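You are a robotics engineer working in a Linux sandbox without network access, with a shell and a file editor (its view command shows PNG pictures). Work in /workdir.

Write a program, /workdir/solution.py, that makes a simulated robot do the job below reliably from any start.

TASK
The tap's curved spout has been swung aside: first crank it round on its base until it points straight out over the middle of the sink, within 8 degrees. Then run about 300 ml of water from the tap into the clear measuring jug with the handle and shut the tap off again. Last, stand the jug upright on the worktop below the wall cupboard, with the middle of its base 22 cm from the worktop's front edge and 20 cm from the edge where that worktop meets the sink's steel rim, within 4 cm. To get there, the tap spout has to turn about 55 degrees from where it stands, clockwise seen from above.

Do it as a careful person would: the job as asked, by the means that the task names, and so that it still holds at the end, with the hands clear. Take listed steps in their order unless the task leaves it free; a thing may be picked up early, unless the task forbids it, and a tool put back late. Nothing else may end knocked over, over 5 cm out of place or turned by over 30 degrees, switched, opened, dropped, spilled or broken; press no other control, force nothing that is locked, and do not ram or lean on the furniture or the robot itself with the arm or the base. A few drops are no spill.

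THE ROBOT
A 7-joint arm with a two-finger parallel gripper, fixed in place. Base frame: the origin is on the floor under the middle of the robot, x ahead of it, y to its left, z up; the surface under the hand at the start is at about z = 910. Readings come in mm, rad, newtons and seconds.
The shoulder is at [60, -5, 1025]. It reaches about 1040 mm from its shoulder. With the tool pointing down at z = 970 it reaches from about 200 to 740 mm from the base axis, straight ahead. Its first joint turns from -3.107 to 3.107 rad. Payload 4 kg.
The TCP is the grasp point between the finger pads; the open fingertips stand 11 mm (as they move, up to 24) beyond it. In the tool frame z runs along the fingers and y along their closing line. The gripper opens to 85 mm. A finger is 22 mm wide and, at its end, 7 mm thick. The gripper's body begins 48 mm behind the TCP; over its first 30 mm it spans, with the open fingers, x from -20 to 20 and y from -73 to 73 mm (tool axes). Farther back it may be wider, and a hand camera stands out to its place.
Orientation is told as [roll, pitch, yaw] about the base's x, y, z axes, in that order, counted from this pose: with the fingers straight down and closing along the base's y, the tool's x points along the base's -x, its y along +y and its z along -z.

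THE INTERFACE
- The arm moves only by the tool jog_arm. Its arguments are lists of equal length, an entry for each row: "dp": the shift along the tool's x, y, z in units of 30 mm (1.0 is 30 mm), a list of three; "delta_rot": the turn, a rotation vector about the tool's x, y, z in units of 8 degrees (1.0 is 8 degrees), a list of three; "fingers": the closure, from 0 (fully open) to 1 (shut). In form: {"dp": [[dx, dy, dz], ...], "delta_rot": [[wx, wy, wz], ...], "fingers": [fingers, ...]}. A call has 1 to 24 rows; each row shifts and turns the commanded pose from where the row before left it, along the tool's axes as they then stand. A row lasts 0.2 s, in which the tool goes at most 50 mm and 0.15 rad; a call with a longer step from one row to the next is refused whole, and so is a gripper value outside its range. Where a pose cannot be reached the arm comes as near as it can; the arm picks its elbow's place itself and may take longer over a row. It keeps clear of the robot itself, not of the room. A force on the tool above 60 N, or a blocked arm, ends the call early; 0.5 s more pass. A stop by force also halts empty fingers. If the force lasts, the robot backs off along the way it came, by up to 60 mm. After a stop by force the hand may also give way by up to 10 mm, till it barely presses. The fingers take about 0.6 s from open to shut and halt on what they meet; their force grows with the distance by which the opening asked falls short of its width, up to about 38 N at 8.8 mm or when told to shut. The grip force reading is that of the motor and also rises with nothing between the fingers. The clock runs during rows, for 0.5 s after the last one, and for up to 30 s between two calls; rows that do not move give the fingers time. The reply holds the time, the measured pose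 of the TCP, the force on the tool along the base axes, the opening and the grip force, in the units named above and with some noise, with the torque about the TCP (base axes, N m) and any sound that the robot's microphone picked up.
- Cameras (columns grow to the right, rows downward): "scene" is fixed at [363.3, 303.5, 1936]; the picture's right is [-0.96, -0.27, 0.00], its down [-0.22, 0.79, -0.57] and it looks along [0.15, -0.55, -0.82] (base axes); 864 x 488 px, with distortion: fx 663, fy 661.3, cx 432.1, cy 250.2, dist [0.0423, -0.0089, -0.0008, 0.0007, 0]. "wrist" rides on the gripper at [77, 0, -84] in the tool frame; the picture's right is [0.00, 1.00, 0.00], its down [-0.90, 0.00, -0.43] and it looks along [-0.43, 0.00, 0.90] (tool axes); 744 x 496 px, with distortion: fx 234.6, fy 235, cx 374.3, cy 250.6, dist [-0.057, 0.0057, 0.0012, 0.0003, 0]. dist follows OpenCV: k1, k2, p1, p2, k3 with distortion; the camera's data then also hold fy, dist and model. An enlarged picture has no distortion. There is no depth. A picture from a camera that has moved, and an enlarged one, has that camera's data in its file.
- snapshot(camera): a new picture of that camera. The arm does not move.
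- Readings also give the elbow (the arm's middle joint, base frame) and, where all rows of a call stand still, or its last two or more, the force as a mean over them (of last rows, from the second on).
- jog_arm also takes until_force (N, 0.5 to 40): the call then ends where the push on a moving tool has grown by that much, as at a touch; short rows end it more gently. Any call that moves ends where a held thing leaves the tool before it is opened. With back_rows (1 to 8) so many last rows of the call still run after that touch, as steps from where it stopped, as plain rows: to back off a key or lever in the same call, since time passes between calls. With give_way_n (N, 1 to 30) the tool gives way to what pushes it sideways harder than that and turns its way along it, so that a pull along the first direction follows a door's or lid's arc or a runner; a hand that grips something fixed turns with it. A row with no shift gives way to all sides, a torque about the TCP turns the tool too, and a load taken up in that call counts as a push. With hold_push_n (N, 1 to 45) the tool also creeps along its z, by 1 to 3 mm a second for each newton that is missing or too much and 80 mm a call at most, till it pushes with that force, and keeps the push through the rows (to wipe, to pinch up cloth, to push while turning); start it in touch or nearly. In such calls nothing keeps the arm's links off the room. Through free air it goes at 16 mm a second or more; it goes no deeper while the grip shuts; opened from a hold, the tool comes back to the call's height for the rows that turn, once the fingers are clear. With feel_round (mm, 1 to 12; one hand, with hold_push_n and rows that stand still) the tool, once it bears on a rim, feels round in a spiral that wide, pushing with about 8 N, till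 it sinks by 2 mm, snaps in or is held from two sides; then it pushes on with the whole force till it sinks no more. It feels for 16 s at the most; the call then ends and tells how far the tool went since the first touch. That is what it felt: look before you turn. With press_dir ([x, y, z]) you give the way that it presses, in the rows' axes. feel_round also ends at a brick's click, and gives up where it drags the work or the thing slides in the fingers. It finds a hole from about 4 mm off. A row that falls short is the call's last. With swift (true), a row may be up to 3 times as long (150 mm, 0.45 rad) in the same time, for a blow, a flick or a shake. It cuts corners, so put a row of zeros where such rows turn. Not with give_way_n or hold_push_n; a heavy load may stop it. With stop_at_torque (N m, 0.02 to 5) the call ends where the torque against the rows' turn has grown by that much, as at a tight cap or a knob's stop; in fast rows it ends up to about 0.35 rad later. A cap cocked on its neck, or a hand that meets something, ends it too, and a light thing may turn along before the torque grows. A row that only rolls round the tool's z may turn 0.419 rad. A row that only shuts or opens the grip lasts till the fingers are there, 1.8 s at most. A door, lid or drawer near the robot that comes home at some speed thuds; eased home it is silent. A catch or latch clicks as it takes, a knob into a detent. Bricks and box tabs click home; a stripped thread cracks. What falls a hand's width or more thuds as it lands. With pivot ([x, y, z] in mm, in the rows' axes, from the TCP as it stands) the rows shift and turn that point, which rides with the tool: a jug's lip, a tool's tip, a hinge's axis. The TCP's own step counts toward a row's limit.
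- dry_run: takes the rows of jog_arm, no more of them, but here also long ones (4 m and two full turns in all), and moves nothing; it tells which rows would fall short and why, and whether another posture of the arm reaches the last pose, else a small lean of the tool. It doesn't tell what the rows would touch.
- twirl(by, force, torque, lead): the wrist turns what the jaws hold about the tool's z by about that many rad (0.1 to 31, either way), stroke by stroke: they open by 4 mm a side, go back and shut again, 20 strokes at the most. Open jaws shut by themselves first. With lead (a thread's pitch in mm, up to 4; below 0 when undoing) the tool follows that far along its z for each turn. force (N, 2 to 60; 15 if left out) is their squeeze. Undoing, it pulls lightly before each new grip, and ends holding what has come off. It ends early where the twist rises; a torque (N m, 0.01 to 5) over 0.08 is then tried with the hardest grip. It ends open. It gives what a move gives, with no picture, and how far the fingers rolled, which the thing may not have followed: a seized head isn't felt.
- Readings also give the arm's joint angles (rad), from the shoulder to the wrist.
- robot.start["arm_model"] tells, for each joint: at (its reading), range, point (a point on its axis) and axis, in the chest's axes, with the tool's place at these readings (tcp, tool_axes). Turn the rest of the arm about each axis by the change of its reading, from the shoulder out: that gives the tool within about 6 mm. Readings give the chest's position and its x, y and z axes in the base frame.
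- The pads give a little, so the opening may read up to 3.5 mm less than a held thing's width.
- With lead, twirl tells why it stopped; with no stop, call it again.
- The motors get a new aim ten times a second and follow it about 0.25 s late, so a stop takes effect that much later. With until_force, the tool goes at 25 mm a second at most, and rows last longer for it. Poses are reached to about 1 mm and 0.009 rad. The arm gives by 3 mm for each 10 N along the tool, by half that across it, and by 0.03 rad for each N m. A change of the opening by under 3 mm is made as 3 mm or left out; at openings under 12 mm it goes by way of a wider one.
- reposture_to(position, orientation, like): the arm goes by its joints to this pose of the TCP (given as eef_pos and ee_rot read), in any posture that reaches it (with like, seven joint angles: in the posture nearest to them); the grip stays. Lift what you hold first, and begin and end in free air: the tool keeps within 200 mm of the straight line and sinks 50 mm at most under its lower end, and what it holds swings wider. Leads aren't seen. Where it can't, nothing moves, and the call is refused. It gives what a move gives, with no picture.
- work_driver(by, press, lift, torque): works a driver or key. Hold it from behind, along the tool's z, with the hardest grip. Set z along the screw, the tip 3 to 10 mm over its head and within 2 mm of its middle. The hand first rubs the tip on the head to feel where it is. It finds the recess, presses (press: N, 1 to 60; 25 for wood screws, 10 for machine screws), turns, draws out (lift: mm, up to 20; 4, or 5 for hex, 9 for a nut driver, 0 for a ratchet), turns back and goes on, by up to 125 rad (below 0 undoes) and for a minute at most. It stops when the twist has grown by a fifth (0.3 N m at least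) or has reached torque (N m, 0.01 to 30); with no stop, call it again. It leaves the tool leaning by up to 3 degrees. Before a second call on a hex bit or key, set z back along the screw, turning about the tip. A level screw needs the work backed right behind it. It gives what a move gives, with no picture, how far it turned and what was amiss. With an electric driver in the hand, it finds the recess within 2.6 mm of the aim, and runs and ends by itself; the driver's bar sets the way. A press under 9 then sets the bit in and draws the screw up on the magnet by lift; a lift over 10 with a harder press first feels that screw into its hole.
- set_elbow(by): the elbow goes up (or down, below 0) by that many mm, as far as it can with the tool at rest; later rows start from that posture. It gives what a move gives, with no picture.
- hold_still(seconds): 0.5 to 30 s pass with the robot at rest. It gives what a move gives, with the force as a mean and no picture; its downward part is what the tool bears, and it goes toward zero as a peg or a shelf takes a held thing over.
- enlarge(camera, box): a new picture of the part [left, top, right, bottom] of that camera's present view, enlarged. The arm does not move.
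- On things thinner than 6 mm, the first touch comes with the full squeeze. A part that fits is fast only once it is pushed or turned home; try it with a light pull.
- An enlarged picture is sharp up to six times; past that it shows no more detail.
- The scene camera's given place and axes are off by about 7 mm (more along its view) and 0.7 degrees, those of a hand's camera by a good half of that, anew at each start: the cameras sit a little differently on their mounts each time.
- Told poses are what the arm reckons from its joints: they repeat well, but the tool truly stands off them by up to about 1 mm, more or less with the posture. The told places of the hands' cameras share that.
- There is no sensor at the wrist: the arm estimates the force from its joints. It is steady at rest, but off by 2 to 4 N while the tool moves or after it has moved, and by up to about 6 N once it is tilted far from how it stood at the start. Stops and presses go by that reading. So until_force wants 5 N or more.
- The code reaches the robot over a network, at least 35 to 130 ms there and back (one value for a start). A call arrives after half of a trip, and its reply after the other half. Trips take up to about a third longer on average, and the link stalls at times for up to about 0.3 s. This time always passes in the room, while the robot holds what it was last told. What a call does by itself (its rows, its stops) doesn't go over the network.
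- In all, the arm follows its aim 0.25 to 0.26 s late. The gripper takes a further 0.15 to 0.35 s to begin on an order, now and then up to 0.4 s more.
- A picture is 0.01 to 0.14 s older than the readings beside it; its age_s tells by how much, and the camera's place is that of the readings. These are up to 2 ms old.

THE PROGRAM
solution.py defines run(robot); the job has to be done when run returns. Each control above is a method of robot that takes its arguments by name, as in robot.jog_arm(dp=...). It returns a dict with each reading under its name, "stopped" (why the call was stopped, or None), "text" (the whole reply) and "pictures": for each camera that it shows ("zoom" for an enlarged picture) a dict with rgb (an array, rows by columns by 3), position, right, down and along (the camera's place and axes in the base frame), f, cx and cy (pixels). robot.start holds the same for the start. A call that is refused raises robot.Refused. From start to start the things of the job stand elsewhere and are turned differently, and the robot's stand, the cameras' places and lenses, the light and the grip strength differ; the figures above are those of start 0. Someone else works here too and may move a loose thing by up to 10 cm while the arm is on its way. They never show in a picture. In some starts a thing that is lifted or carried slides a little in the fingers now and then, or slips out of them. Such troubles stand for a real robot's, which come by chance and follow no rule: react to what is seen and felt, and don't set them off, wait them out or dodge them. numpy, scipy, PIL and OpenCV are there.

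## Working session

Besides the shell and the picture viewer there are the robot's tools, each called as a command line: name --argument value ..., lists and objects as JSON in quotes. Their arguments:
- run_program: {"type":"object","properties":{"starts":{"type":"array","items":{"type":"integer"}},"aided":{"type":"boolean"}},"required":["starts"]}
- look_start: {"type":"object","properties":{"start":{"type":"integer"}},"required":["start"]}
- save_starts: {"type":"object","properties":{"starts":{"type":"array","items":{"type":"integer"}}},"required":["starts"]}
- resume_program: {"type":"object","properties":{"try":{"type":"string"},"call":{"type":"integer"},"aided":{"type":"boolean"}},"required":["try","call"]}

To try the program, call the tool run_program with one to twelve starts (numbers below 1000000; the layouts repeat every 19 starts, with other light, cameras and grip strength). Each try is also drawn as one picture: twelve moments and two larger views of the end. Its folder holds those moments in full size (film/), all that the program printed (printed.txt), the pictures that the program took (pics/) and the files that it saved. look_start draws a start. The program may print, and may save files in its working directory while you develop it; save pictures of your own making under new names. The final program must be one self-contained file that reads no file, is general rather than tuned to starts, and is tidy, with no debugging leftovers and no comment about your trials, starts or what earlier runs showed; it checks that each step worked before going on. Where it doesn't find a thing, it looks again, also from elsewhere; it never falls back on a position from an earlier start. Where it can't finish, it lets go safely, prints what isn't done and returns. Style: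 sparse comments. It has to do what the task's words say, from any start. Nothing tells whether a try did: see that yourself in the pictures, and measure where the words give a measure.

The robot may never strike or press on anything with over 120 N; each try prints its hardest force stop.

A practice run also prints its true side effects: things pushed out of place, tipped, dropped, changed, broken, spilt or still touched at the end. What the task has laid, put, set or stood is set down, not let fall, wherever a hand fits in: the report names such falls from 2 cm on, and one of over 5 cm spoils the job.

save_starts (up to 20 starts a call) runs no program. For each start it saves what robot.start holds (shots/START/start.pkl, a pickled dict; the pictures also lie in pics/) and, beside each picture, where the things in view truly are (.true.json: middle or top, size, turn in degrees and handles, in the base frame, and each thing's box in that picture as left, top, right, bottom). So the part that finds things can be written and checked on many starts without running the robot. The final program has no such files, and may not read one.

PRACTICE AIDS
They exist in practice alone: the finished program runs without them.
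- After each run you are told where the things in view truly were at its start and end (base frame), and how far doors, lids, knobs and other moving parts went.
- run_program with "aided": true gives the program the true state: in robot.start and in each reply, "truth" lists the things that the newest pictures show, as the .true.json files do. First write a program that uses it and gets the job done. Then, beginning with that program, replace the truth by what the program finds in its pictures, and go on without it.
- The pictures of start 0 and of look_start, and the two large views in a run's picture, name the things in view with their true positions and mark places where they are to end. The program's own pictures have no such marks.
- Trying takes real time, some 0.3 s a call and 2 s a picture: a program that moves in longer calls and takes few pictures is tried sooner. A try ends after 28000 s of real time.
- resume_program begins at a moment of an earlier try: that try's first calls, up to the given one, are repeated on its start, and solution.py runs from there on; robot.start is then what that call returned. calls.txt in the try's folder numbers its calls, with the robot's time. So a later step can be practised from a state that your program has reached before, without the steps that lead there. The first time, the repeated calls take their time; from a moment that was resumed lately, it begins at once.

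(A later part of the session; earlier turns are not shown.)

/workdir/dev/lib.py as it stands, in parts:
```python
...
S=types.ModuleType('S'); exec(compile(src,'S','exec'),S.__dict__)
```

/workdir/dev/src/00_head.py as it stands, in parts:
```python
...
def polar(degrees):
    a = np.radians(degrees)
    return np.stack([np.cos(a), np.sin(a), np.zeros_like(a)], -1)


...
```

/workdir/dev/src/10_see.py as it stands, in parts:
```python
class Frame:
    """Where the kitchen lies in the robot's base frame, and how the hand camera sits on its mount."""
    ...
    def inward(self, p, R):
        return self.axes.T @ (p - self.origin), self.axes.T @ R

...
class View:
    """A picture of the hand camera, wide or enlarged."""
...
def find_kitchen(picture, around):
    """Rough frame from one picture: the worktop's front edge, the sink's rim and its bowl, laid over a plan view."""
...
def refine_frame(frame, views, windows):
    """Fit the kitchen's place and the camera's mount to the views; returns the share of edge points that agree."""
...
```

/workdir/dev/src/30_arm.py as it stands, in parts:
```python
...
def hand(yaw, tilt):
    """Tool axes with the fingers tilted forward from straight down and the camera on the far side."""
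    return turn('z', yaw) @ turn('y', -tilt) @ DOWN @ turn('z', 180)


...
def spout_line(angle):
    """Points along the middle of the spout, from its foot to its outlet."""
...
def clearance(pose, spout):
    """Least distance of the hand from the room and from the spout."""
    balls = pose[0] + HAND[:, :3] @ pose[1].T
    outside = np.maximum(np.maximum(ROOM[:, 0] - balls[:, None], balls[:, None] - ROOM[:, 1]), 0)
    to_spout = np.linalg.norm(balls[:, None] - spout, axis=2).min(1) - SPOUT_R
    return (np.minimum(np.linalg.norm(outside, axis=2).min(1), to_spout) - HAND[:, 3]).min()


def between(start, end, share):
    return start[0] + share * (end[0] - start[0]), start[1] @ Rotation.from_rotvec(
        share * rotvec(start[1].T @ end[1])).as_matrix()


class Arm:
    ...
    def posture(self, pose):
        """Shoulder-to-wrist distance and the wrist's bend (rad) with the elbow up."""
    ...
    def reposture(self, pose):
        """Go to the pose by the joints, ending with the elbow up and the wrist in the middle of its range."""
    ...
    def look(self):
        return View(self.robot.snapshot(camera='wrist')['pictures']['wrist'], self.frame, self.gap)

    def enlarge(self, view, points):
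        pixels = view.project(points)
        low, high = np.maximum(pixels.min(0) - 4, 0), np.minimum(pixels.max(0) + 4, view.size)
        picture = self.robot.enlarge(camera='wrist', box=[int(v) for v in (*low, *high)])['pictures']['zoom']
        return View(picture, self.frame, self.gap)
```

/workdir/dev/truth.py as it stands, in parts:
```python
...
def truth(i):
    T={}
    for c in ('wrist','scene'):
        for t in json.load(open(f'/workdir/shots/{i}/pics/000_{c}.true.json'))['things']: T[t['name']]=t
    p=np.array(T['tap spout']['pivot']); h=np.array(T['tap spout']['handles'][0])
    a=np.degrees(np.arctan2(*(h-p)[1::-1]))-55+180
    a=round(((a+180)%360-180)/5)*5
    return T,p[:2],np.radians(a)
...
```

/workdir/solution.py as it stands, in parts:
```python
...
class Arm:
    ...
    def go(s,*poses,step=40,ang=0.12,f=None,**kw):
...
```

```bash
cd /workdir; ls dev dev/src runs; cat dev/src/00_head.py dev/src/10_see.py
```

```text
dev:
base.py
e1.py
e2.py
geo.py
kin.py
lib.py
m1.py
m2.py
m3.py
m4.py
m5.py
m6.py
mont.py
src
t1.py
t2.py
t3.py
t4.py
t5.py
t6.py
truth.py

dev/src:
00_head.py
10_see.py
30_arm.py

runs:
002_start14
003_start0
004_start0
005_start0
006_start0
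007_start0
008_start0
009_start0
010_start0
011_start0
"""Turn the tap's spout over the sink, run 300 ml into the measuring jug, and stand the jug on the worktop.

Places are in mm in the kitchen frame: origin under the tap's axis, x towards the wall, y to the left, z up.
The frame is found in the pictures. Angles are in degrees, except for joints and rotation vectors.
"""
import cv2
import numpy as np
from scipy.ndimage import gaussian_filter1d
from scipy.optimize import least_squares
from scipy.spatial.transform import Rotation

# The sink unit
TOP_Z, SINK_Z = 910.0, 740.0
FRONT_X, WALL_X = -548.0, 65.0
RIM_X, RIM_Y = (-457.0, 45.0), 268.0
BOWL_X, BOWL_Y = (-420.0, -52.0), 226.0
DRAIN_X, DRAIN_R = -202.0, 45.0
TILE, TILE_JOINT_Z, TILE_TOP_Z = 150.0, 1068.0, 1210.0
CUPBOARD = [((-225, -930, 1380), (70, -125, 2200)), ((-262, -595, 1380), (-220, -445, 1570))]

# The tap
SPOUT_REACH, SPOUT_R, BEND_Z, OUTLET_Z = 190.0, 11.0, 1167.0, 1119.0
LEVER_PIVOT, LEVER_GRIP, LEVER_LEAN = np.array([0, 0, 962.0]), np.array([0, -65.0, 88.0]), 3.5

# The jug
JUG_H, JUG_R, JUG_LIP, JUG_HANDLE = 144.0, 58.5, 12.5, 101.0

# The job
GOAL = np.array([FRONT_X + 220, -RIM_Y - 200])
WANTED_ML = 300.0


class Trouble(Exception):
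    """A step could not be done."""


def turn(axis, degrees):
    return Rotation.from_euler(axis, degrees, degrees=True).as_matrix()


def rotvec(matrix):
    return Rotation.from_matrix(matrix).as_rotvec()


def wrap(degrees):
    return (degrees + 180) % 360 - 180


def polar(degrees):
    a = np.radians(degrees)
    return np.stack([np.cos(a), np.sin(a), np.zeros_like(a)], -1)


def unit(v):
    return v / np.linalg.norm(v, axis=-1, keepdims=True)


class Frame:
    """Where the kitchen lies in the robot's base frame, and how the hand camera sits on its mount."""

    def __init__(self, x=0.0, y=0.0, yaw=0.0):
        self.set(np.r_[x, y, 0, yaw, np.zeros(6)])

    def set(self, values):
        self.values = np.array(values, float)
        self.origin, self.axes = self.values[:3], turn('z', self.values[3])
        self.shift, self.twist = self.values[4:7], turn('xyz', self.values[7:])

    def inward(self, p, R):
        return self.axes.T @ (p - self.origin), self.axes.T @ R

    def outward(self, p, R):
        return self.axes @ p + self.origin, self.axes @ R


class View:
    """A picture of the hand camera, wide or enlarged."""

    def __init__(self, picture, frame, gap=85.0):
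        self.frame, self.gap, self.rgb = frame, gap, np.asarray(picture['rgb'])
        self.position = np.array(picture['position'], float)
        self.axes = np.array([picture['right'], picture['down'], picture['along']], float).T
        self.focal = np.array([picture['f'], picture.get('fy', picture['f'])])
        self.centre = np.array([picture['cx'], picture['cy']])
        self.dist = picture.get('dist', np.zeros(5))
        self.size = np.array(self.rgb.shape[1::-1])
        self.log = np.log(self.rgb.astype(np.float32).mean(2) + 8)

    def pose(self):
        return self.frame.inward(self.position + self.axes @ self.frame.shift, self.axes @ self.frame.twist)

    def rays(self, points):
        p, R = self.pose()
        local = (np.asarray(points, float) - p) @ R
        return local[..., :2] / np.maximum(local[..., 2:], 1e-3)

    def project(self, points):
        x, y = np.moveaxis(np.clip(self.rays(points), -2.5, 2.5), -1, 0)
        k1, k2, p1, p2, k3 = self.dist
        r2 = x * x + y * y
        gain = 1 + r2 * (k1 + r2 * (k2 + r2 * k3))
        bent = [x * gain + 2 * p1 * x * y + p2 * (r2 + 2 * x * x), y * gain + p1 * (r2 + 2 * y * y) + 2 * p2 * x * y]
        return np.stack(bent, -1) * self.focal + self.centre

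    def shows(self, points, margin=3):
        """Which points fall inside the picture and clear of the gripper."""
        x, y = np.moveaxis(self.rays(points), -1, 0)
        pixels = self.project(points)
        inside = np.all((pixels > margin) & (pixels < self.size - 1 - margin), -1)
        beside = y < 0.11 + 0.62 * np.maximum(0, np.abs(x) - 0.03 - self.gap / 220)
        between = (np.abs(x) < self.gap / 260 - 0.04) & (y < 0.6)
        return inside & (beside | between)

    def sample(self, pixels, image=None):
        pixels = np.asarray(pixels, np.float32)
        image = self.log if image is None else image
        return cv2.remap(image, pixels[..., 0], pixels[..., 1], cv2.INTER_LINEAR, borderMode=cv2.BORDER_REPLICATE)

    def plan(self, xs, ys, z):
        """The picture laid onto a level plane (rows along x), and where it is valid."""
        points = np.stack(np.broadcast_arrays(xs[:, None], ys[None, :], z), -1)
        pixels = self.project(points)
        step = np.median(np.linalg.norm(np.diff(pixels, axis=0), axis=-1))
        smooth = cv2.GaussianBlur(self.log, (0, 0), float(np.clip(0.4 * step, 0.3, 4)))
        return self.sample(pixels, smooth), self.shows(points)

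    def trace(self, points, tangents, kind, window, width=1.0):
        """Search across an expected line for a 'dark' or 'bright' line or a 'step' in brightness.

        Returns the pixels found, the line's normals in the picture and the contrast there.
        """
        pixels = self.project(points)
        along = unit(self.project(points + tangents) - pixels + 1e-9)
        normal = along[:, ::-1] * [1, -1]
        pad = int(6 * width)
        across = np.arange(-int(2 * window) - pad, int(2 * window) + pad + 1) * 0.5
        profile = np.mean([self.sample((pixels + k * width * along)[:, None] + across[:, None] * normal[:, None])
                           for k in range(-3, 4)], 0)
        profile -= profile.mean(1, keepdims=True)
        sigma = 2 * width
        if kind == 'step':
            response = np.abs(gaussian_filter1d(profile, sigma, order=1)) * sigma
        else:
            response = gaussian_filter1d(profile, sigma, order=2) * sigma ** 2 * (1 if kind == 'dark' else -1)
        rows, best = np.arange(len(pixels)), pad + response[:, pad:-pad].argmax(1)
        left, peak, right = (response[rows, best + k] for k in (-1, 0, 1))
        is_peak = (peak > left) & (peak >= right)
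        offset = across[best] + np.where(is_peak, 0.25 * (right - left) / (2 * peak - left - right + 1e-12), 0)
        return pixels + offset[:, None] * normal, normal, np.where(is_peak, peak, 0)


def segment(a, b, spacing=15.0):
    a, b = np.array(a, float), np.array(b, float)
    points = np.linspace(a, b, int(np.linalg.norm(b - a) / spacing) + 1)
    return points, np.tile(unit(b - a), (len(points), 1))


def kitchen_lines():
    """The edges by which the kitchen is located: (kind, points, tangents)."""
    z = TOP_Z + 2
    ring = np.arange(0, 360, 12.0)
    lines = [('step', *segment((FRONT_X, -900, TOP_Z), (FRONT_X, 800, TOP_Z))),
             ('step', [DRAIN_X, 0, SINK_Z] + DRAIN_R * polar(ring), polar(ring + 90)),
             ('dark', *segment((WALL_X, -750, TILE_JOINT_Z), (WALL_X, 750, TILE_JOINT_Z))),
             ('step', *segment((WALL_X, -750, TILE_TOP_Z), (WALL_X, 750, TILE_TOP_Z)))]
    lines += [('dark', *segment((WALL_X, k * TILE, 940), (WALL_X, k * TILE, 1195))) for k in range(-5, 6) if k]
    lines += [('step', *segment((x, 50 - BOWL_Y, z), (x, BOWL_Y - 50, z))) for x in BOWL_X]
    lines += [('step', *segment((BOWL_X[0] + 50, y, z), (BOWL_X[1] - 50, y, z))) for y in (-BOWL_Y, BOWL_Y)]
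    return lines


def find_kitchen(picture, around):
    """Rough frame from one picture: the worktop's front edge, the sink's rim and its bowl, laid over a plan view."""
    cell, half = 5.0, 220
    axis = np.arange(-half, half + 1) * cell
    plan, valid = View(picture, Frame(*around)).plan(axis, axis, TOP_Z)
    plan = cv2.GaussianBlur(plan, (0, 0), 0.8)
    valid = cv2.erode(valid.astype(np.float32), np.ones((5, 5)))
    gradient = np.dstack([cv2.Sobel(plan, cv2.CV_32F, *d) / 8 * valid for d in ((0, 1), (1, 0))])
    edges = [(0, FRONT_X, 0, 1000), (0, RIM_X[0], 0, 500), (0, BOWL_X[0], 0, 380), (0, BOWL_X[1], 0, 380)]
    edges += [(1, np.mean(xs), side * y, np.ptp(xs) - 60)
              for xs, y in ((RIM_X, RIM_Y), (BOWL_X, BOWL_Y)) for side in (-1, 1)]
    best = (0, None)
    for yaw in np.arange(-180, 180, 1.5):
        R = turn('z', yaw)[:2, :2]
        warp = cv2.getRotationMatrix2D((half, half), -yaw, 1)
        across = np.abs(cv2.warpAffine(gradient, warp, plan.shape) @ R.astype(np.float32))
        score = np.zeros_like(plan)
        for way, x, y, length in edges:
            clean = np.maximum(across[..., way] - 2 * across[..., 1 - way], 0)
            strength = cv2.dilate(clean / (clean + 0.025), np.ones((3, 3)))
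            n = int(length / cell) | 1
            line = cv2.blur(strength, (1, n) if way else (n, 1), borderType=cv2.BORDER_CONSTANT)
            score += np.roll(line, (-round(x / cell), -round(y / cell)), (0, 1)) / len(edges)
        score[-(R.T @ around)[0] - axis > FRONT_X] = 0  # the robot stands before the worktop
        i, j = np.unravel_index(score.argmax(), score.shape)
        if score[i, j] > best[0]:
            best = (score[i, j], Frame(*(around + R @ [axis[i], axis[j]]), yaw))
    return best


def refine_frame(frame, views, windows):
    """Fit the kitchen's place and the camera's mount to the views; returns the share of edge points that agree."""
    spread = np.array([1e3, 1e3, 3, 1e2, 4, 4, 4, 0.4, 0.4, 0.4])
    prior = np.r_[frame.values[:2], 0, frame.values[3], np.zeros(6)]
    for window in windows:
        found, expected = [], 0
        for view in views:
            parts = []
            for kind, points, tangents in kitchen_lines():
                seen = view.shows(points, window + 4) & (np.linalg.norm(points - view.pose()[0], axis=1) < 800)
                if seen.any():
                    pixels, normals, contrast = view.trace(points[seen], tangents[seen], kind, window)
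                    parts.append(np.c_[points[seen], pixels, normals][contrast > 0.012])
                    expected += seen.sum()
            if parts:
                found.append((view, np.vstack(parts)))
        if not found:
            return 0.0

        def misses(values):
            frame.set(values)
            return np.concatenate([((v.project(m[:, :3]) - m[:, 3:5]) * m[:, 5:]).sum(1) for v, m in found])

        def residuals(values):
            miss, soft = misses(values), max(0.5, window / 5)
            return np.r_[np.sign(miss) * np.sqrt(np.log1p((miss / soft) ** 2)) * 0.5, (values - prior) / spread]

        miss = misses(least_squares(residuals, frame.values, x_scale=np.minimum(spread, 4), max_nfev=25).x)
    return np.sum(np.abs(miss) < 1.2) / expected
```

```bash
cd /workdir; cat dev/src/30_arm.py; cat dev/lib.py dev/truth.py dev/geo.py dev/e1.py dev/mont.py
```

```text
DOWN = np.diag([-1.0, 1, -1])
ROW_S = 0.2
FULL_GAP = 85.0
SHOULDER, UPPER_ARM, FOREARM, HAND_LENGTH = np.array([60.0, 0, 1025]), 421.0, 314.0, 310.0

# Balls (x, y, z, radius) in the tool frame that cover the gripper, its camera and the wrist
HAND = np.array([(0, 0, 5, 20), (0, 25, -30, 18), (0, -25, -30, 18), (0, 45, -65, 22), (0, -45, -65, 22),
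                 (0, 0, -75, 28), (0, 0, -110, 42), (0, 0, -150, 42), (0, 0, -195, 40), (0, 0, -240, 42),
                 (0, 0, -280, 52), (0, 0, -312, 60), (75, 0, -99, 22), (60, 24, -152, 24), (60, -24, -152, 24),
                 (-42, 0, -102, 26)], float)

# Boxes to stay out of: wall, worktop round the bowl, bowl floor, cupboard, and the things kept along the walls
ROOM = np.array([((WALL_X, -2000, 0), (200, 2000, 2500)),
                 ((FRONT_X, -2000, 0), (BOWL_X[0] + 5, 2000, TOP_Z)), ((BOWL_X[1] - 5, -2000, 0), (200, 2000, TOP_Z)),
                 ((FRONT_X, -2000, 0), (200, 5 - BOWL_Y, TOP_Z)), ((FRONT_X, BOWL_Y - 5, 0), (200, 2000, TOP_Z)),
                 ((FRONT_X, -2000, 0), (200, 2000, SINK_Z)), *CUPBOARD,
                 ((-105, -2000, 0), (200, -410, 1130)), ((FRONT_X, -2000, 0), (200, -800, 1030)),
                 ((-2000, -2000, 0), (200, -1000, 2500)), ((-25, -75, 0), (25, 25, 1000))], float)


def hand(yaw, tilt):
    """Tool axes with the fingers tilted forward from straight down and the camera on the far side."""
    return turn('z', yaw) @ turn('y', -tilt) @ DOWN @ turn('z', 180)


def backed(pose, distance):
    return pose[0] - distance * pose[1][:, 2], pose[1]


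def raised(pose, height):
    return pose[0] + [0, 0, height], pose[1]


def spout_line(angle):
    """Points along the middle of the spout, from its foot to its outlet."""
    bend = np.radians(np.arange(0, 181, 7.5))
    r = np.r_[np.zeros(13), SPOUT_REACH / 2 * (1 - np.cos(bend)), np.full(4, SPOUT_REACH)]
    z = np.r_[np.linspace(1000, BEND_Z, 14)[:-1], BEND_Z + SPOUT_REACH / 2 * np.sin(bend),
              np.linspace(BEND_Z, OUTLET_Z, 5)[1:]]
    return r[:, None] * polar(180 + angle) + z[:, None] * [0, 0, 1]


def clearance(pose, spout):
    """Least distance of the hand from the room and from the spout."""
    balls = pose[0] + HAND[:, :3] @ pose[1].T
    outside = np.maximum(np.maximum(ROOM[:, 0] - balls[:, None], balls[:, None] - ROOM[:, 1]), 0)
    to_spout = np.linalg.norm(balls[:, None] - spout, axis=2).min(1) - SPOUT_R
    return (np.minimum(np.linalg.norm(outside, axis=2).min(1), to_spout) - HAND[:, 3]).min()


def between(start, end, share):
    return start[0] + share * (end[0] - start[0]), start[1] @ Rotation.from_rotvec(
        share * rotvec(start[1].T @ end[1])).as_matrix()


class Arm:
    """Moves the tool between poses (place, axes) of the kitchen frame."""

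    def __init__(self, robot, frame):
        self.robot, self.frame, self.now = robot, frame, robot.start
        self.aim = self.measured()
        self.closure = 1 - min(self.gap / FULL_GAP, 1)

    @property
    def gap(self):
        return self.now['finger_gap']

    @property
    def force(self):
        return self.frame.axes.T @ self.now['contact_force']

    def measured(self):
        return np.array(self.now['eef_pos'], float), turn('xyz', np.degrees(self.now['ee_rot'])) @ DOWN

    def pose(self):
        return self.frame.inward(*self.measured())

    def posture(self, pose):
        """Shoulder-to-wrist distance and the wrist's bend (rad) with the elbow up."""
        p, R = self.frame.outward(*pose)
        span = p - HAND_LENGTH * R[:, 2] - SHOULDER
        distance = np.linalg.norm(span)
        lift = np.arccos(np.clip((distance ** 2 + UPPER_ARM ** 2 - FOREARM ** 2) / (2 * distance * UPPER_ARM), -1, 1))
        pitch = np.arcsin(span[2] / distance) + lift
        elbow = UPPER_ARM * np.r_[np.cos(pitch) * unit(span[:2]), np.sin(pitch)]
        return distance, np.arccos(np.clip(unit(span - elbow) @ R[:, 2], -1, 1))

    def follow(self, poses, **options):
        """One row for each pose. Returns False if the arm was stopped or fell short."""
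        for first in range(0, len(poses), 24):
            shifts, turns = [], []
            for pose in poses[first:first + 24]:
                (p, R), self.aim = self.aim, self.frame.outward(*pose)
                shifts.append((R.T @ (self.aim[0] - p) / 30).tolist())
                turns.append((np.degrees(rotvec(R.T @ self.aim[1])) / 8).tolist())
            aim, self.aim = self.aim, self.measured()
            self.now = self.robot.jog_arm(dp=shifts, delta_rot=turns, fingers=[self.closure] * len(shifts), **options)
            p, R = self.aim = self.measured()
            if self.now['stopped'] or np.linalg.norm(p - aim[0]) > 14 or np.linalg.norm(rotvec(R.T @ aim[1])) > 0.1:
                return False
            self.aim = aim
        return True

    def move(self, *poses, speed=170.0, spin=32.0, **options):
        """Straight lines through the poses, slowing at each (mm/s, degrees/s)."""
        rows, last = [], self.frame.inward(*self.aim)
        for pose in poses:
            seconds = max(np.linalg.norm(pose[0] - last[0]) / speed,
                          np.degrees(np.linalg.norm(rotvec(last[1].T @ pose[1]))) / spin)
            count = int(np.ceil(seconds / ROW_S)) + 1
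            steps = np.minimum(1, np.minimum(np.arange(count), np.arange(count)[::-1]) + 0.5)
            rows += [between(last, pose, share) for share in np.cumsum(steps) / steps.sum()]
            last = pose
        return self.follow(rows, **options)

    def go(self, *poses, **options):
        if not self.move(*poses, **options):
            raise Trouble('the arm did not get through: %s' % (self.now['stopped'] or 'out of reach'))

    def set_gap(self, gap):
        self.closure = 1 - gap / FULL_GAP
        self.now = self.robot.jog_arm(dp=[[0, 0, 0]], delta_rot=[[0, 0, 0]], fingers=[self.closure])
        if self.now['stopped']:
            self.aim = self.measured()
        return self.gap

    def reposture(self, pose):
        """Go to the pose by the joints, ending with the elbow up and the wrist in the middle of its range."""
        p, R = self.frame.outward(*pose)
        x, y, _ = p - HAND_LENGTH * R[:, 2] - SHOULDER
        self.now = self.robot.reposture_to(position=p.tolist(), like=[np.arctan2(y, x), -0.1, 0, 1.5, 0, 1.3, 0],
                                           orientation=Rotation.from_matrix(R @ DOWN).as_euler('xyz').tolist())
        self.aim = self.measured()
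        if self.now['stopped']:
            raise Trouble('the arm was stopped: %s' % self.now['stopped'])

    def look(self):
        return View(self.robot.snapshot(camera='wrist')['pictures']['wrist'], self.frame, self.gap)

    def enlarge(self, view, points):
        pixels = view.project(points)
        low, high = np.maximum(pixels.min(0) - 4, 0), np.minimum(pixels.max(0) + 4, view.size)
        picture = self.robot.enlarge(camera='wrist', box=[int(v) for v in (*low, *high)])['pictures']['zoom']
        return View(picture, self.frame, self.gap)

import glob,types,sys
src=''.join(open(f).read() for f in sorted(glob.glob('/workdir/dev/src/[0-8]*.py')))
S=types.ModuleType('S'); exec(compile(src,'S','exec'),S.__dict__)
import json,pickle,numpy as np
def truth(i):
    T={}
    for c in ('wrist','scene'):
        for t in json.load(open(f'/workdir/shots/{i}/pics/000_{c}.true.json'))['things']: T[t['name']]=t
    p=np.array(T['tap spout']['pivot']); h=np.array(T['tap spout']['handles'][0])
    a=np.degrees(np.arctan2(*(h-p)[1::-1]))-55+180
    a=round(((a+180)%360-180)/5)*5
    return T,p[:2],np.radians(a)
if __name__=='__main__':
  for i in range(19):
    T,p,a=truth(i)
    R=np.array([[np.cos(a),np.sin(a)],[-np.sin(a),np.cos(a)]])
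    j=T['measuring jug']; y=np.radians(j['yaw'])
    c=np.array(j['centre'][:2])-np.array([np.cos(y),np.sin(y)])*0
    d=pickle.load(open(f'/workdir/shots/{i}/start.pkl','rb'))
    print(i,round(np.degrees(a)),'base',(R@-p).round(),'jug',(R@(c-p)).round(),'yaw',(j['yaw']-round(np.degrees(a))+180)%360-180,'hand',(R@(np.array(d['eef_pos'][:2])-p)).round(),'hd',np.linalg.norm(np.array(j['handles'][0][:2])-c).round(),'dist',np.linalg.norm(c).round(),d['joint angles'], [k for k in T if k not in('tap spout','measuring jug','right sink unit worktop')])
import sys; sys.path.insert(0,'/workdir/dev')
from base import *
import json,glob
def load(path):
    c=json.load(open(path.replace('.png','.json')))
    for k in ('position','right','down','along','dist'):
        if k in c: c[k]=np.array(c[k],float)
    c['rgb']=cv2.imread(path)[...,::-1].copy(); return c
def ray(c,uv):
    K=np.array([[c['f'],0,c['cx']],[0,c.get('fy',c['f']),c['cy']],[0,0,1]])
    x=cv2.undistortPointsIter(np.array(uv,float).reshape(-1,1,2),K,c.get('dist',np.zeros(5)),None,None,(3,50,1e-9)).reshape(2)
    d=x[0]*c['right']+x[1]*c['down']+c['along']; return d/np.linalg.norm(d)
def tri(obs):
    A=np.zeros((3,3));b=np.zeros(3)
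    for c,uv in obs:
        d=ray(c,uv);M=np.eye(3)-np.outer(d,d);A+=M;b+=M@c['position']
    P=np.linalg.solve(A,b); return P,[np.round(project(c,P)-uv,1).tolist() for c,uv in obs]
def rect(c,O,U,V,ur,vr,s=1.0,grid=50,gain=1.0):
    u=np.arange(ur[0],ur[1],1/s);v=np.arange(vr[0],vr[1],1/s)
    P=np.array(O,float)+u[None,:,None]*np.array(U,float)+v[:,None,None]*np.array(V,float)
    q=project(c,P).astype(np.float32)
    Q=P-c['position']; z=Q@c['along']; bad=(z<0.35*np.linalg.norm(Q,axis=-1))
    im=cv2.remap(c['rgb'][...,::-1],q[...,0],q[...,1],cv2.INTER_CUBIC); im[bad]=0
    im=np.clip(im*gain,0,255).astype(np.uint8)
    if grid:
        o=im.copy()
        for g in np.arange(np.ceil(ur[0]/grid)*grid,ur[1],grid):
            x=int(round((g-ur[0])*s)); cv2.line(o,(x,0),(x,9999),(0,255,255),1); cv2.putText(im,'%d'%g,(x+1,im.shape[0]-4),0,0.35,(0,255,0))
        for g in np.arange(np.ceil(vr[0]/grid)*grid,vr[1],grid):
            y=int(round((g-vr[0])*s)); cv2.line(o,(0,y),(9999,y),(0,255,255),1); cv2.putText(im,'%d'%g,(1,y-2),0,0.35,(0,255,0))
        im=cv2.addWeighted(im,0.8,o,0.2,0)
    return im
from lib import S
from truth import truth
import pickle,numpy as np,time,sys
for i in map(int,sys.argv[1:]):
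    d=pickle.load(open(f'/workdir/shots/{i}/start.pkl','rb')); T,p,a=truth(i); t=time.time()
    sc,F=S.find_kitchen(d['pictures']['wrist'],np.array(d['eef_pos'][:2]))
    e0=F.values[[0,1,3]]-[*p,np.degrees(a)]
    q=S.refine_frame(F,[S.View(d['pictures']['wrist'],F)],(8,4,2.5))
    print(i,round(sc,2),e0.round(1),round(q,2),(F.values-[*p,0,np.degrees(a),0,0,0,0,0,0]).round(1),round(time.time()-t,1))
import sys, cv2, numpy as np
def mont(imgs, cols, out, scale=1.0, labels=None):
    ims=[]
    for i,im in enumerate(imgs):
        if isinstance(im,str): im=cv2.imread(im)
        if scale!=1: im=cv2.resize(im,None,fx=scale,fy=scale,interpolation=cv2.INTER_AREA if scale<1 else cv2.INTER_CUBIC)
        im=im.copy()
        if labels: cv2.putText(im,str(labels[i]),(5,20),0,0.6,(0,255,255),2)
        ims.append(im)
    h=max(i.shape[0] for i in ims); w=max(i.shape[1] for i in ims)
    rows=(len(ims)+cols-1)//cols
    M=np.zeros((rows*h,cols*w,3),np.uint8)
    for i,im in enumerate(ims):
        M[i//cols*h:i//cols*h+im.shape[0],i%cols*w:i%cols*w+im.shape[1]]=im
    cv2.imwrite(out,M)
if __name__=='__main__':
    mont(sys.argv[4:],int(sys.argv[2]),sys.argv[1],float(sys.argv[3]),[s.split('/')[-3][-8:]+'/'+s.split('/')[-1][:9] if s.count('/')>1 else s for s in sys.argv[4:]])
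```

```bash
cd /workdir/dev; python3 e1.py $(seq 0 18); python3 truth.py | cut -c1-150; cat t6.py
```

```text
0 0.62 [ 2.4 -5.7  0. ] 0.86 [ 4.1 -7.2  0.5 -0.1  0.  -0.4  0.8 -0.1 -0.4 -0.2] 2.7
1 0.54 [-4.8 -7.9  0. ] 0.82 [ 0.2 -9.8 -0.3 -0.1 -0.   0.2 -0.5 -0.2 -0.4 -0.2] 2.6
2 0.68 [-13.    2.1   0. ] 0.86 [-3.7  1.6 -1.2  0.3  0.   0.9 -1.8 -0.5 -0.4 -0.2] 2.6
3 0.74 [-4.9 -4.2  0. ] 0.82 [-1.6 -2.7 -2.3  0.2  0.   1.7 -3.7 -0.2  0.2  0.1] 2.6
4 0.71 [ 5.2 -8.7  0. ] 0.72 [ 2.9 -0.9 -0.3  0.1  0.   0.2 -0.4  0.2  0.4  0.2] 2.7
5 0.57 [-6.5 -0.7  0. ] 0.89 [-3.2  1.2 -0.9  0.2 -0.   0.7 -1.5  0.2 -0.1 -0. ] 2.6
6 0.57 [-8.8 -3.5  0. ] 0.84 [-0.5 -2.3 -3.6  0.1  0.   2.8 -5.8 -0.3  0.2  0.1] 2.5
7 0.7 [-2.9 -7.7  0. ] 0.76 [-2.5  0.8 -0.2  0.4  0.   0.2 -0.4 -0.1  0.3  0.2] 2.5
8 0.65 [-6.8 -3.9  0. ] 0.86 [-1.8 -2.2 -3.  -0.1 -0.   2.3 -4.8 -0.   0.1  0. ] 2.6
9 0.69 [-0.3  3.7  0. ] 0.75 [-1.2 -0.2  0.   0.1  0.  -0.   0.  -0.2 -0.4 -0.2] 2.6
10 0.63 [ 2.8 -8.8  0. ] 0.84 [ 3.8 -8.6  0.4 -0.6  0.  -0.3  0.6  0.   0.1  0. ] 2.9
11 0.62 [-8.3 -4.7  0. ] 0.86 [-5.1 -1.   0.   0.3 -0.  -0.   0.   0.3 -0.1 -0.1] 2.7
12 0.66 [-3.5  3.   0. ] 0.86 [ 9.  15.  -2.3 -0.2  0.   1.8 -3.7 -0.4 -0.  -0. ] 2.6
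13 0.63 [ 1.5 -4.1  0. ] 0.66 [ 3.4 -5.4  0.2 -0.6  0.  -0.2  0.4 -0.3 -0.3 -0.1] 2.6
14 0.65 [-12.4  -9.7   0. ] 0.82 [-5.3 -5.1 -0.1  0.2 -0.   0.1 -0.1 -0.4 -0.1 -0.1] 2.6
15 0.61 [-7.8  1.3  1.5] 0.7 [-1.5 -1.   2.4 -0.2 -0.  -1.8  3.8 -0.3 -0.  -0. ] 2.6
16 0.6 [-8.4 -2.3  1.5] 0.64 [-4.1 -2.3  2.2  0.   0.  -1.7  3.5 -0.3 -0.  -0. ] 2.7
17 0.69 [ 3.3 -6.   0. ] 0.82 [ 4.4 -1.9 -0.8  0.5 -0.   0.6 -1.2 -0.1  0.   0. ] 2.6
18 0.71 [ 1.5 -6.5  0. ] 0.79 [-0.7 -2.5 -0.  -0.   0.   0.  -0.1 -0.1 -0.  -0. ] 2.6
0 0 base [-778.   80.] jug [-286. -345.] yaw -53.0 hand [-443.  -91.] hd 80.0 dist 650.0 [-0.082, 0.073, 0.546, 1.112, -0.04, 1.965, -2.529] []
1 45 base [-828.   80.] jug [-407. -416.] yaw -120.0 hand [-469.  193.] hd 81.0 dist 651.0 [1.244, 0.152, 0.01, 1.012, -0.002, 1.977, 1.904] ['dish br
2 0 base [-778.   80.] jug [-396. -505.] yaw -137.0 hand [-458. -118.] hd 80.0 dist 699.0 [-0.394, 0.082, 0.304, 1.096, -0.026, 1.967, -2.452] []
3 0 base [-778.   80.] jug [-461. -518.] yaw 35.0 hand [-405.  131.] hd 80.0 dist 677.0 [2.14, -0.347, 1.386, 1.143, 0.384, 2.033, 2.553] []
4 45 base [-828.   80.] jug [-193. -374.] yaw 5.0 hand [-482.  -70.] hd 80.0 dist 781.0 [0.265, 0.08, -0.202, 1.098, 0.017, 1.963, 2.681] []
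5 0 base [-828.   80.] jug [-294. -524.] yaw -100.0 hand [-456.   19.] hd 80.0 dist 806.0 [0.86, 0.08, 1.213, 1.143, -0.082, 1.967, -2.822] []
6 45 base [-878.  130.] jug [-318. -457.] yaw -14.0 hand [-424.  199.] hd 80.0 dist 811.0 [1.07, 0.358, 0.051, 0.733, -0.019, 2.049, 2.11] ['dish brus
7 45 base [-828.  129.] jug [-426. -474.] yaw -143.0 hand [-472.    7.] hd 80.0 dist 725.0 [0.771, 0.073, 0.279, 1.103, -0.023, 1.967, 2.639] []
8 0 base [-778.   80.] jug [-288. -428.] yaw 18.0 hand [-407.   16.] hd 80.0 dist 706.0 [0.599, 0.063, 0.904, 1.136, -0.052, 1.963, -2.857] []
9 45 base [-828.   80.] jug [-211. -426.] yaw 2.0 hand [-453.   48.] hd 81.0 dist 798.0 [0.826, 0.103, 0.016, 1.073, -0.002, 1.967, 2.334] []
10 0 base [-778.   30.] jug [-327. -409.] yaw 65.0 hand [-402.   36.] hd 81.0 dist 629.0 [2.018, -0.382, 1.33, 1.147, 0.424, 2.051, 2.641] []
11 0 base [-778.   30.] jug [-214. -419.] yaw -169.0 hand [-403.   65.] hd 80.0 dist 721.0 [2.112, -0.382, 1.339, 1.143, 0.421, 2.049, 2.555] []
12 0 base [-778.   80.] jug [-274. -512.] yaw -49.0 hand [-554. -222.] hd 80.0 dist 777.0 [-0.759, 0.126, 0.4, 1.051, -0.054, 1.974, -2.005] []
13 45 base [-878.   80.] jug [-290. -414.] yaw 141.0 hand [-552. -109.] hd 81.0 dist 768.0 [2.26, -0.278, 1.496, 1.14, 0.307, 2.004, 2.506] []
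14 0 base [-778.   80.] jug [-469. -413.] yaw 43.0 hand [-442.  -90.] hd 81.0 dist 582.0 [-0.047, 0.075, 0.586, 1.114, -0.045, 1.967, -2.527] []
15 45 base [-828.   80.] jug [-360. -344.] yaw -10.0 hand [-545. -168.] hd 80.0 dist 632.0 [2.079, -0.38, 1.339, 1.145, 0.421, 2.051, 2.587] []
16 45 base [-878.   80.] jug [-326. -465.] yaw -12.0 hand [-569. -135.] hd 80.0 dist 775.0 [2.215, -0.38, 1.346, 1.143, 0.422, 2.051, 2.459] []
17 0 base [-828. -120.] jug [-218. -611.] yaw -12.0 hand [-452. -126.] hd 81.0 dist 783.0 [1.969, -0.367, 1.356, 1.145, 0.405, 2.042, 2.705] []
18 45 base [-828.   80.] jug [-431. -422.] yaw -2.0 hand [-458.    9.] hd 81.0 dist 640.0 [0.696, 0.091, 0.0, 1.084, 0.0, 1.967, 2.447] []
def run(robot):
    A=Arm(robot); K=Kin(robot.start); S=robot.start['pictures']['scene']; out=[]
    p=np.array([350,-200,1250.]); R=tool(-10,40,180); q=K.ik(p,R)
    A.last=robot.reposture_to(position=p.tolist(),orientation=rpy_of(R).tolist(),like=q.tolist())
    v=S['position']-(p-100*R[:,2]); v/=np.linalg.norm(v)
    z=R[:,2]-v*(v@R[:,2]); z/=np.linalg.norm(z); y=v*np.sign(v@R[:,1]); R=np.c_[np.cross(y,z),y,z]
    for Q,f in ((R,0.55),(R@Rz(90),0.55),(R@Rz(90),1)):
        A.go((p,Q),f=f); A.grip(f)
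        out.append((zoom(robot,'scene',S,p-150*z,150),A.p,A.R))
    pickle.dump(out,open('shots.pkl','wb'))
```

View /workdir/start0/pics/000_scene.png

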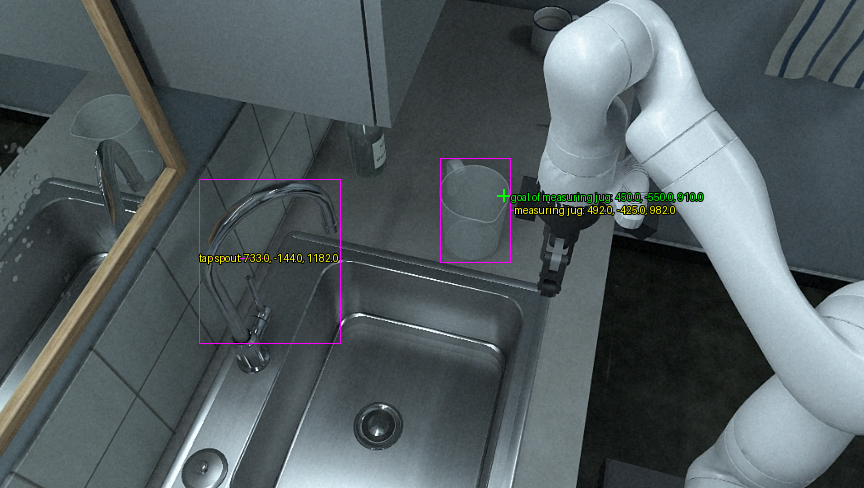

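View /workdir/start0/pics/000_wrist.png

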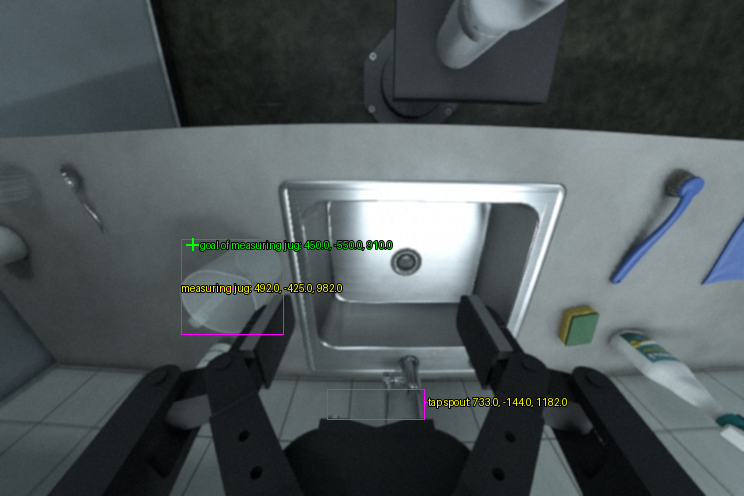

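```bash
cd /workdir/dev; cat > mk.sh <<'E'
#!/bin/bash
# mk.sh test.py : build a practice solution from the sources and a test script
cat /workdir/dev/src/[0-8]*.py /workdir/dev/dbg.py "$@" > /workdir/solution.py; python3 -m py_compile /workdir/solution.py
E
chmod +x mk.sh
cat > dbg.py <<'E'


import pickle
REC = []


class Rec:
    """Practice only: records the replies that hold pictures."""
    def __init__(self, robot):
        self.robot, self.start, self.Refused, self.tag = robot, robot.start, robot.Refused, ''
        self.last = robot.start
        REC.append(('start', 'start', {}, robot.start, robot.start))

    def __getattr__(self, name):
        def call(**kw):
            r = getattr(self.robot, name)(**kw)
            if 'eef_pos' in r and 'time_s' in r: self.last = r
            keep = dict(r)
            if name not in ('snapshot', 'enlarge'): keep.pop('pictures', None)
            REC.append((self.tag, name, kw, keep, {k: v for k, v in self.last.items() if k != 'pictures'}))
            return r
        return call

    def save(self):
        pickle.dump(REC, open('rec.pkl', 'wb'))


def true_thing(r, name):
    t = r.get('truth')
    if isinstance(t, dict):
        t = t.get('things', sum([v['things'] if isinstance(v, dict) else v for v in t.values()], []))
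    for x in t or []:
        if x['name'] == name: return x
E
cat > s1.py <<'E'


def run(robot):
    robot = Rec(robot)
    try:
        st = robot.start
        print(str(st.get('truth'))[:600])
        score, frame = find_kitchen(st['pictures']['wrist'], np.array(st['eef_pos'][:2]))
        views = [View(st['pictures']['wrist'], frame)]
        print(score, refine_frame(frame, views, (8, 4, 2.5)))
        arm = Arm(robot, frame)
        arm.reposture((np.array([-400, 0, 1250.]), hand(0, 25)))
        robot.tag = 'A'; views.append(arm.look())
        arm.go((np.array([-400, 80, 1190.]), hand(-35, 55)))
        robot.tag = 'B'; views.append(arm.look())
        print(refine_frame(frame, views, (8, 4, 2.5)))
        arm.enlarge(views[-1], spout_line(55) + [0, 0, 20])
        arm.go((np.array([-380, -40, 1090.]), hand(0, 40)))
        robot.tag = 'E'; views.append(arm.look())
        arm.go((np.array([-430, -250, 1200.]), hand(-40, 35)))
        robot.tag = 'C'; views.append(arm.look())
        arm.go((np.array([-400, -420, 1200.]), hand(-50, 25)))
        robot.tag = 'D'; views.append(arm.look())
        t = true_thing(REC[-1][3], 'measuring jug')
        print(t)
        if t:
            c = frame.inward(np.array(t['centre']), np.eye(3))[0]
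            arm.enlarge(views[-1], np.vstack([c + [0, 0, dz] + 100 * polar(np.arange(0, 360, 30.)) for dz in (-70, 70)]))
        print(refine_frame(frame, views, (4, 2.5)), frame.values.round(2), arm.now['joint angles'])
    finally:
        robot.save()
E
./mk.sh s1.py; python3 - <<'E'
import sys; sys.path.insert(0,'/workdir/dev')
from lib import S
import numpy as np
from truth import truth
P=[((-400,0,1250),(0,25)),((-400,80,1190),(-35,55)),((-380,-40,1090),(0,40)),((-430,-250,1200),(-40,35)),((-400,-420,1200),(-50,25))]
P=[(np.array(p,float),S.hand(*h)) for p,h in P]
for a,b in zip(P,P[1:]): print(min(S.clearance(S.between(a,b,s),S.spout_line(55)) for s in np.linspace(0,1,21)))
class A: pass
for i in (0,1,5,6,10,13,17):
    T,p,a=truth(i); A.frame=S.Frame(*p,np.degrees(a))
    print(i,[tuple(np.round(S.Arm.posture(A,q),1)) for q in P].__repr__().replace('np.float64',''))
E
```

```text
172.5757559855188
160.26673477315813
160.26673477315813
111.83504912694085
0 [((545.3), (1.5)), ((388.4), (1.4)), ((353.7), (0.8)), ((503.5), (1.0)), ((649.8), (1.3))]
1 [((567.6), (1.4)), ((429.5), (1.3)), ((374.3), (0.6)), ((512.0), (1.0)), ((652.9), (1.3))]
5 [((564.4), (1.4)), ((405.4), (1.3)), ((376.2), (0.7)), ((520.8), (1.0)), ((669.4), (1.4))]
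6 [((597.1), (1.4)), ((434.1), (1.1)), ((416.7), (0.6)), ((553.7), (1.0)), ((705.3), (1.5))]
10 [((540.2), (1.5)), ((409.7), (1.5)), ((340.1), (0.7)), ((484.2), (1.0)), ((620.3), (1.3))]
13 [((591.5), (1.4)), ((452.2), (1.2)), ((403.7), (0.5)), ((535.0), (1.0)), ((677.2), (1.4))]
17 [((571.4), (1.5)), ((512.4), (1.6)), ((365.4), (0.6)), ((474.3), (1.2)), ((573.0), (1.3))]
```

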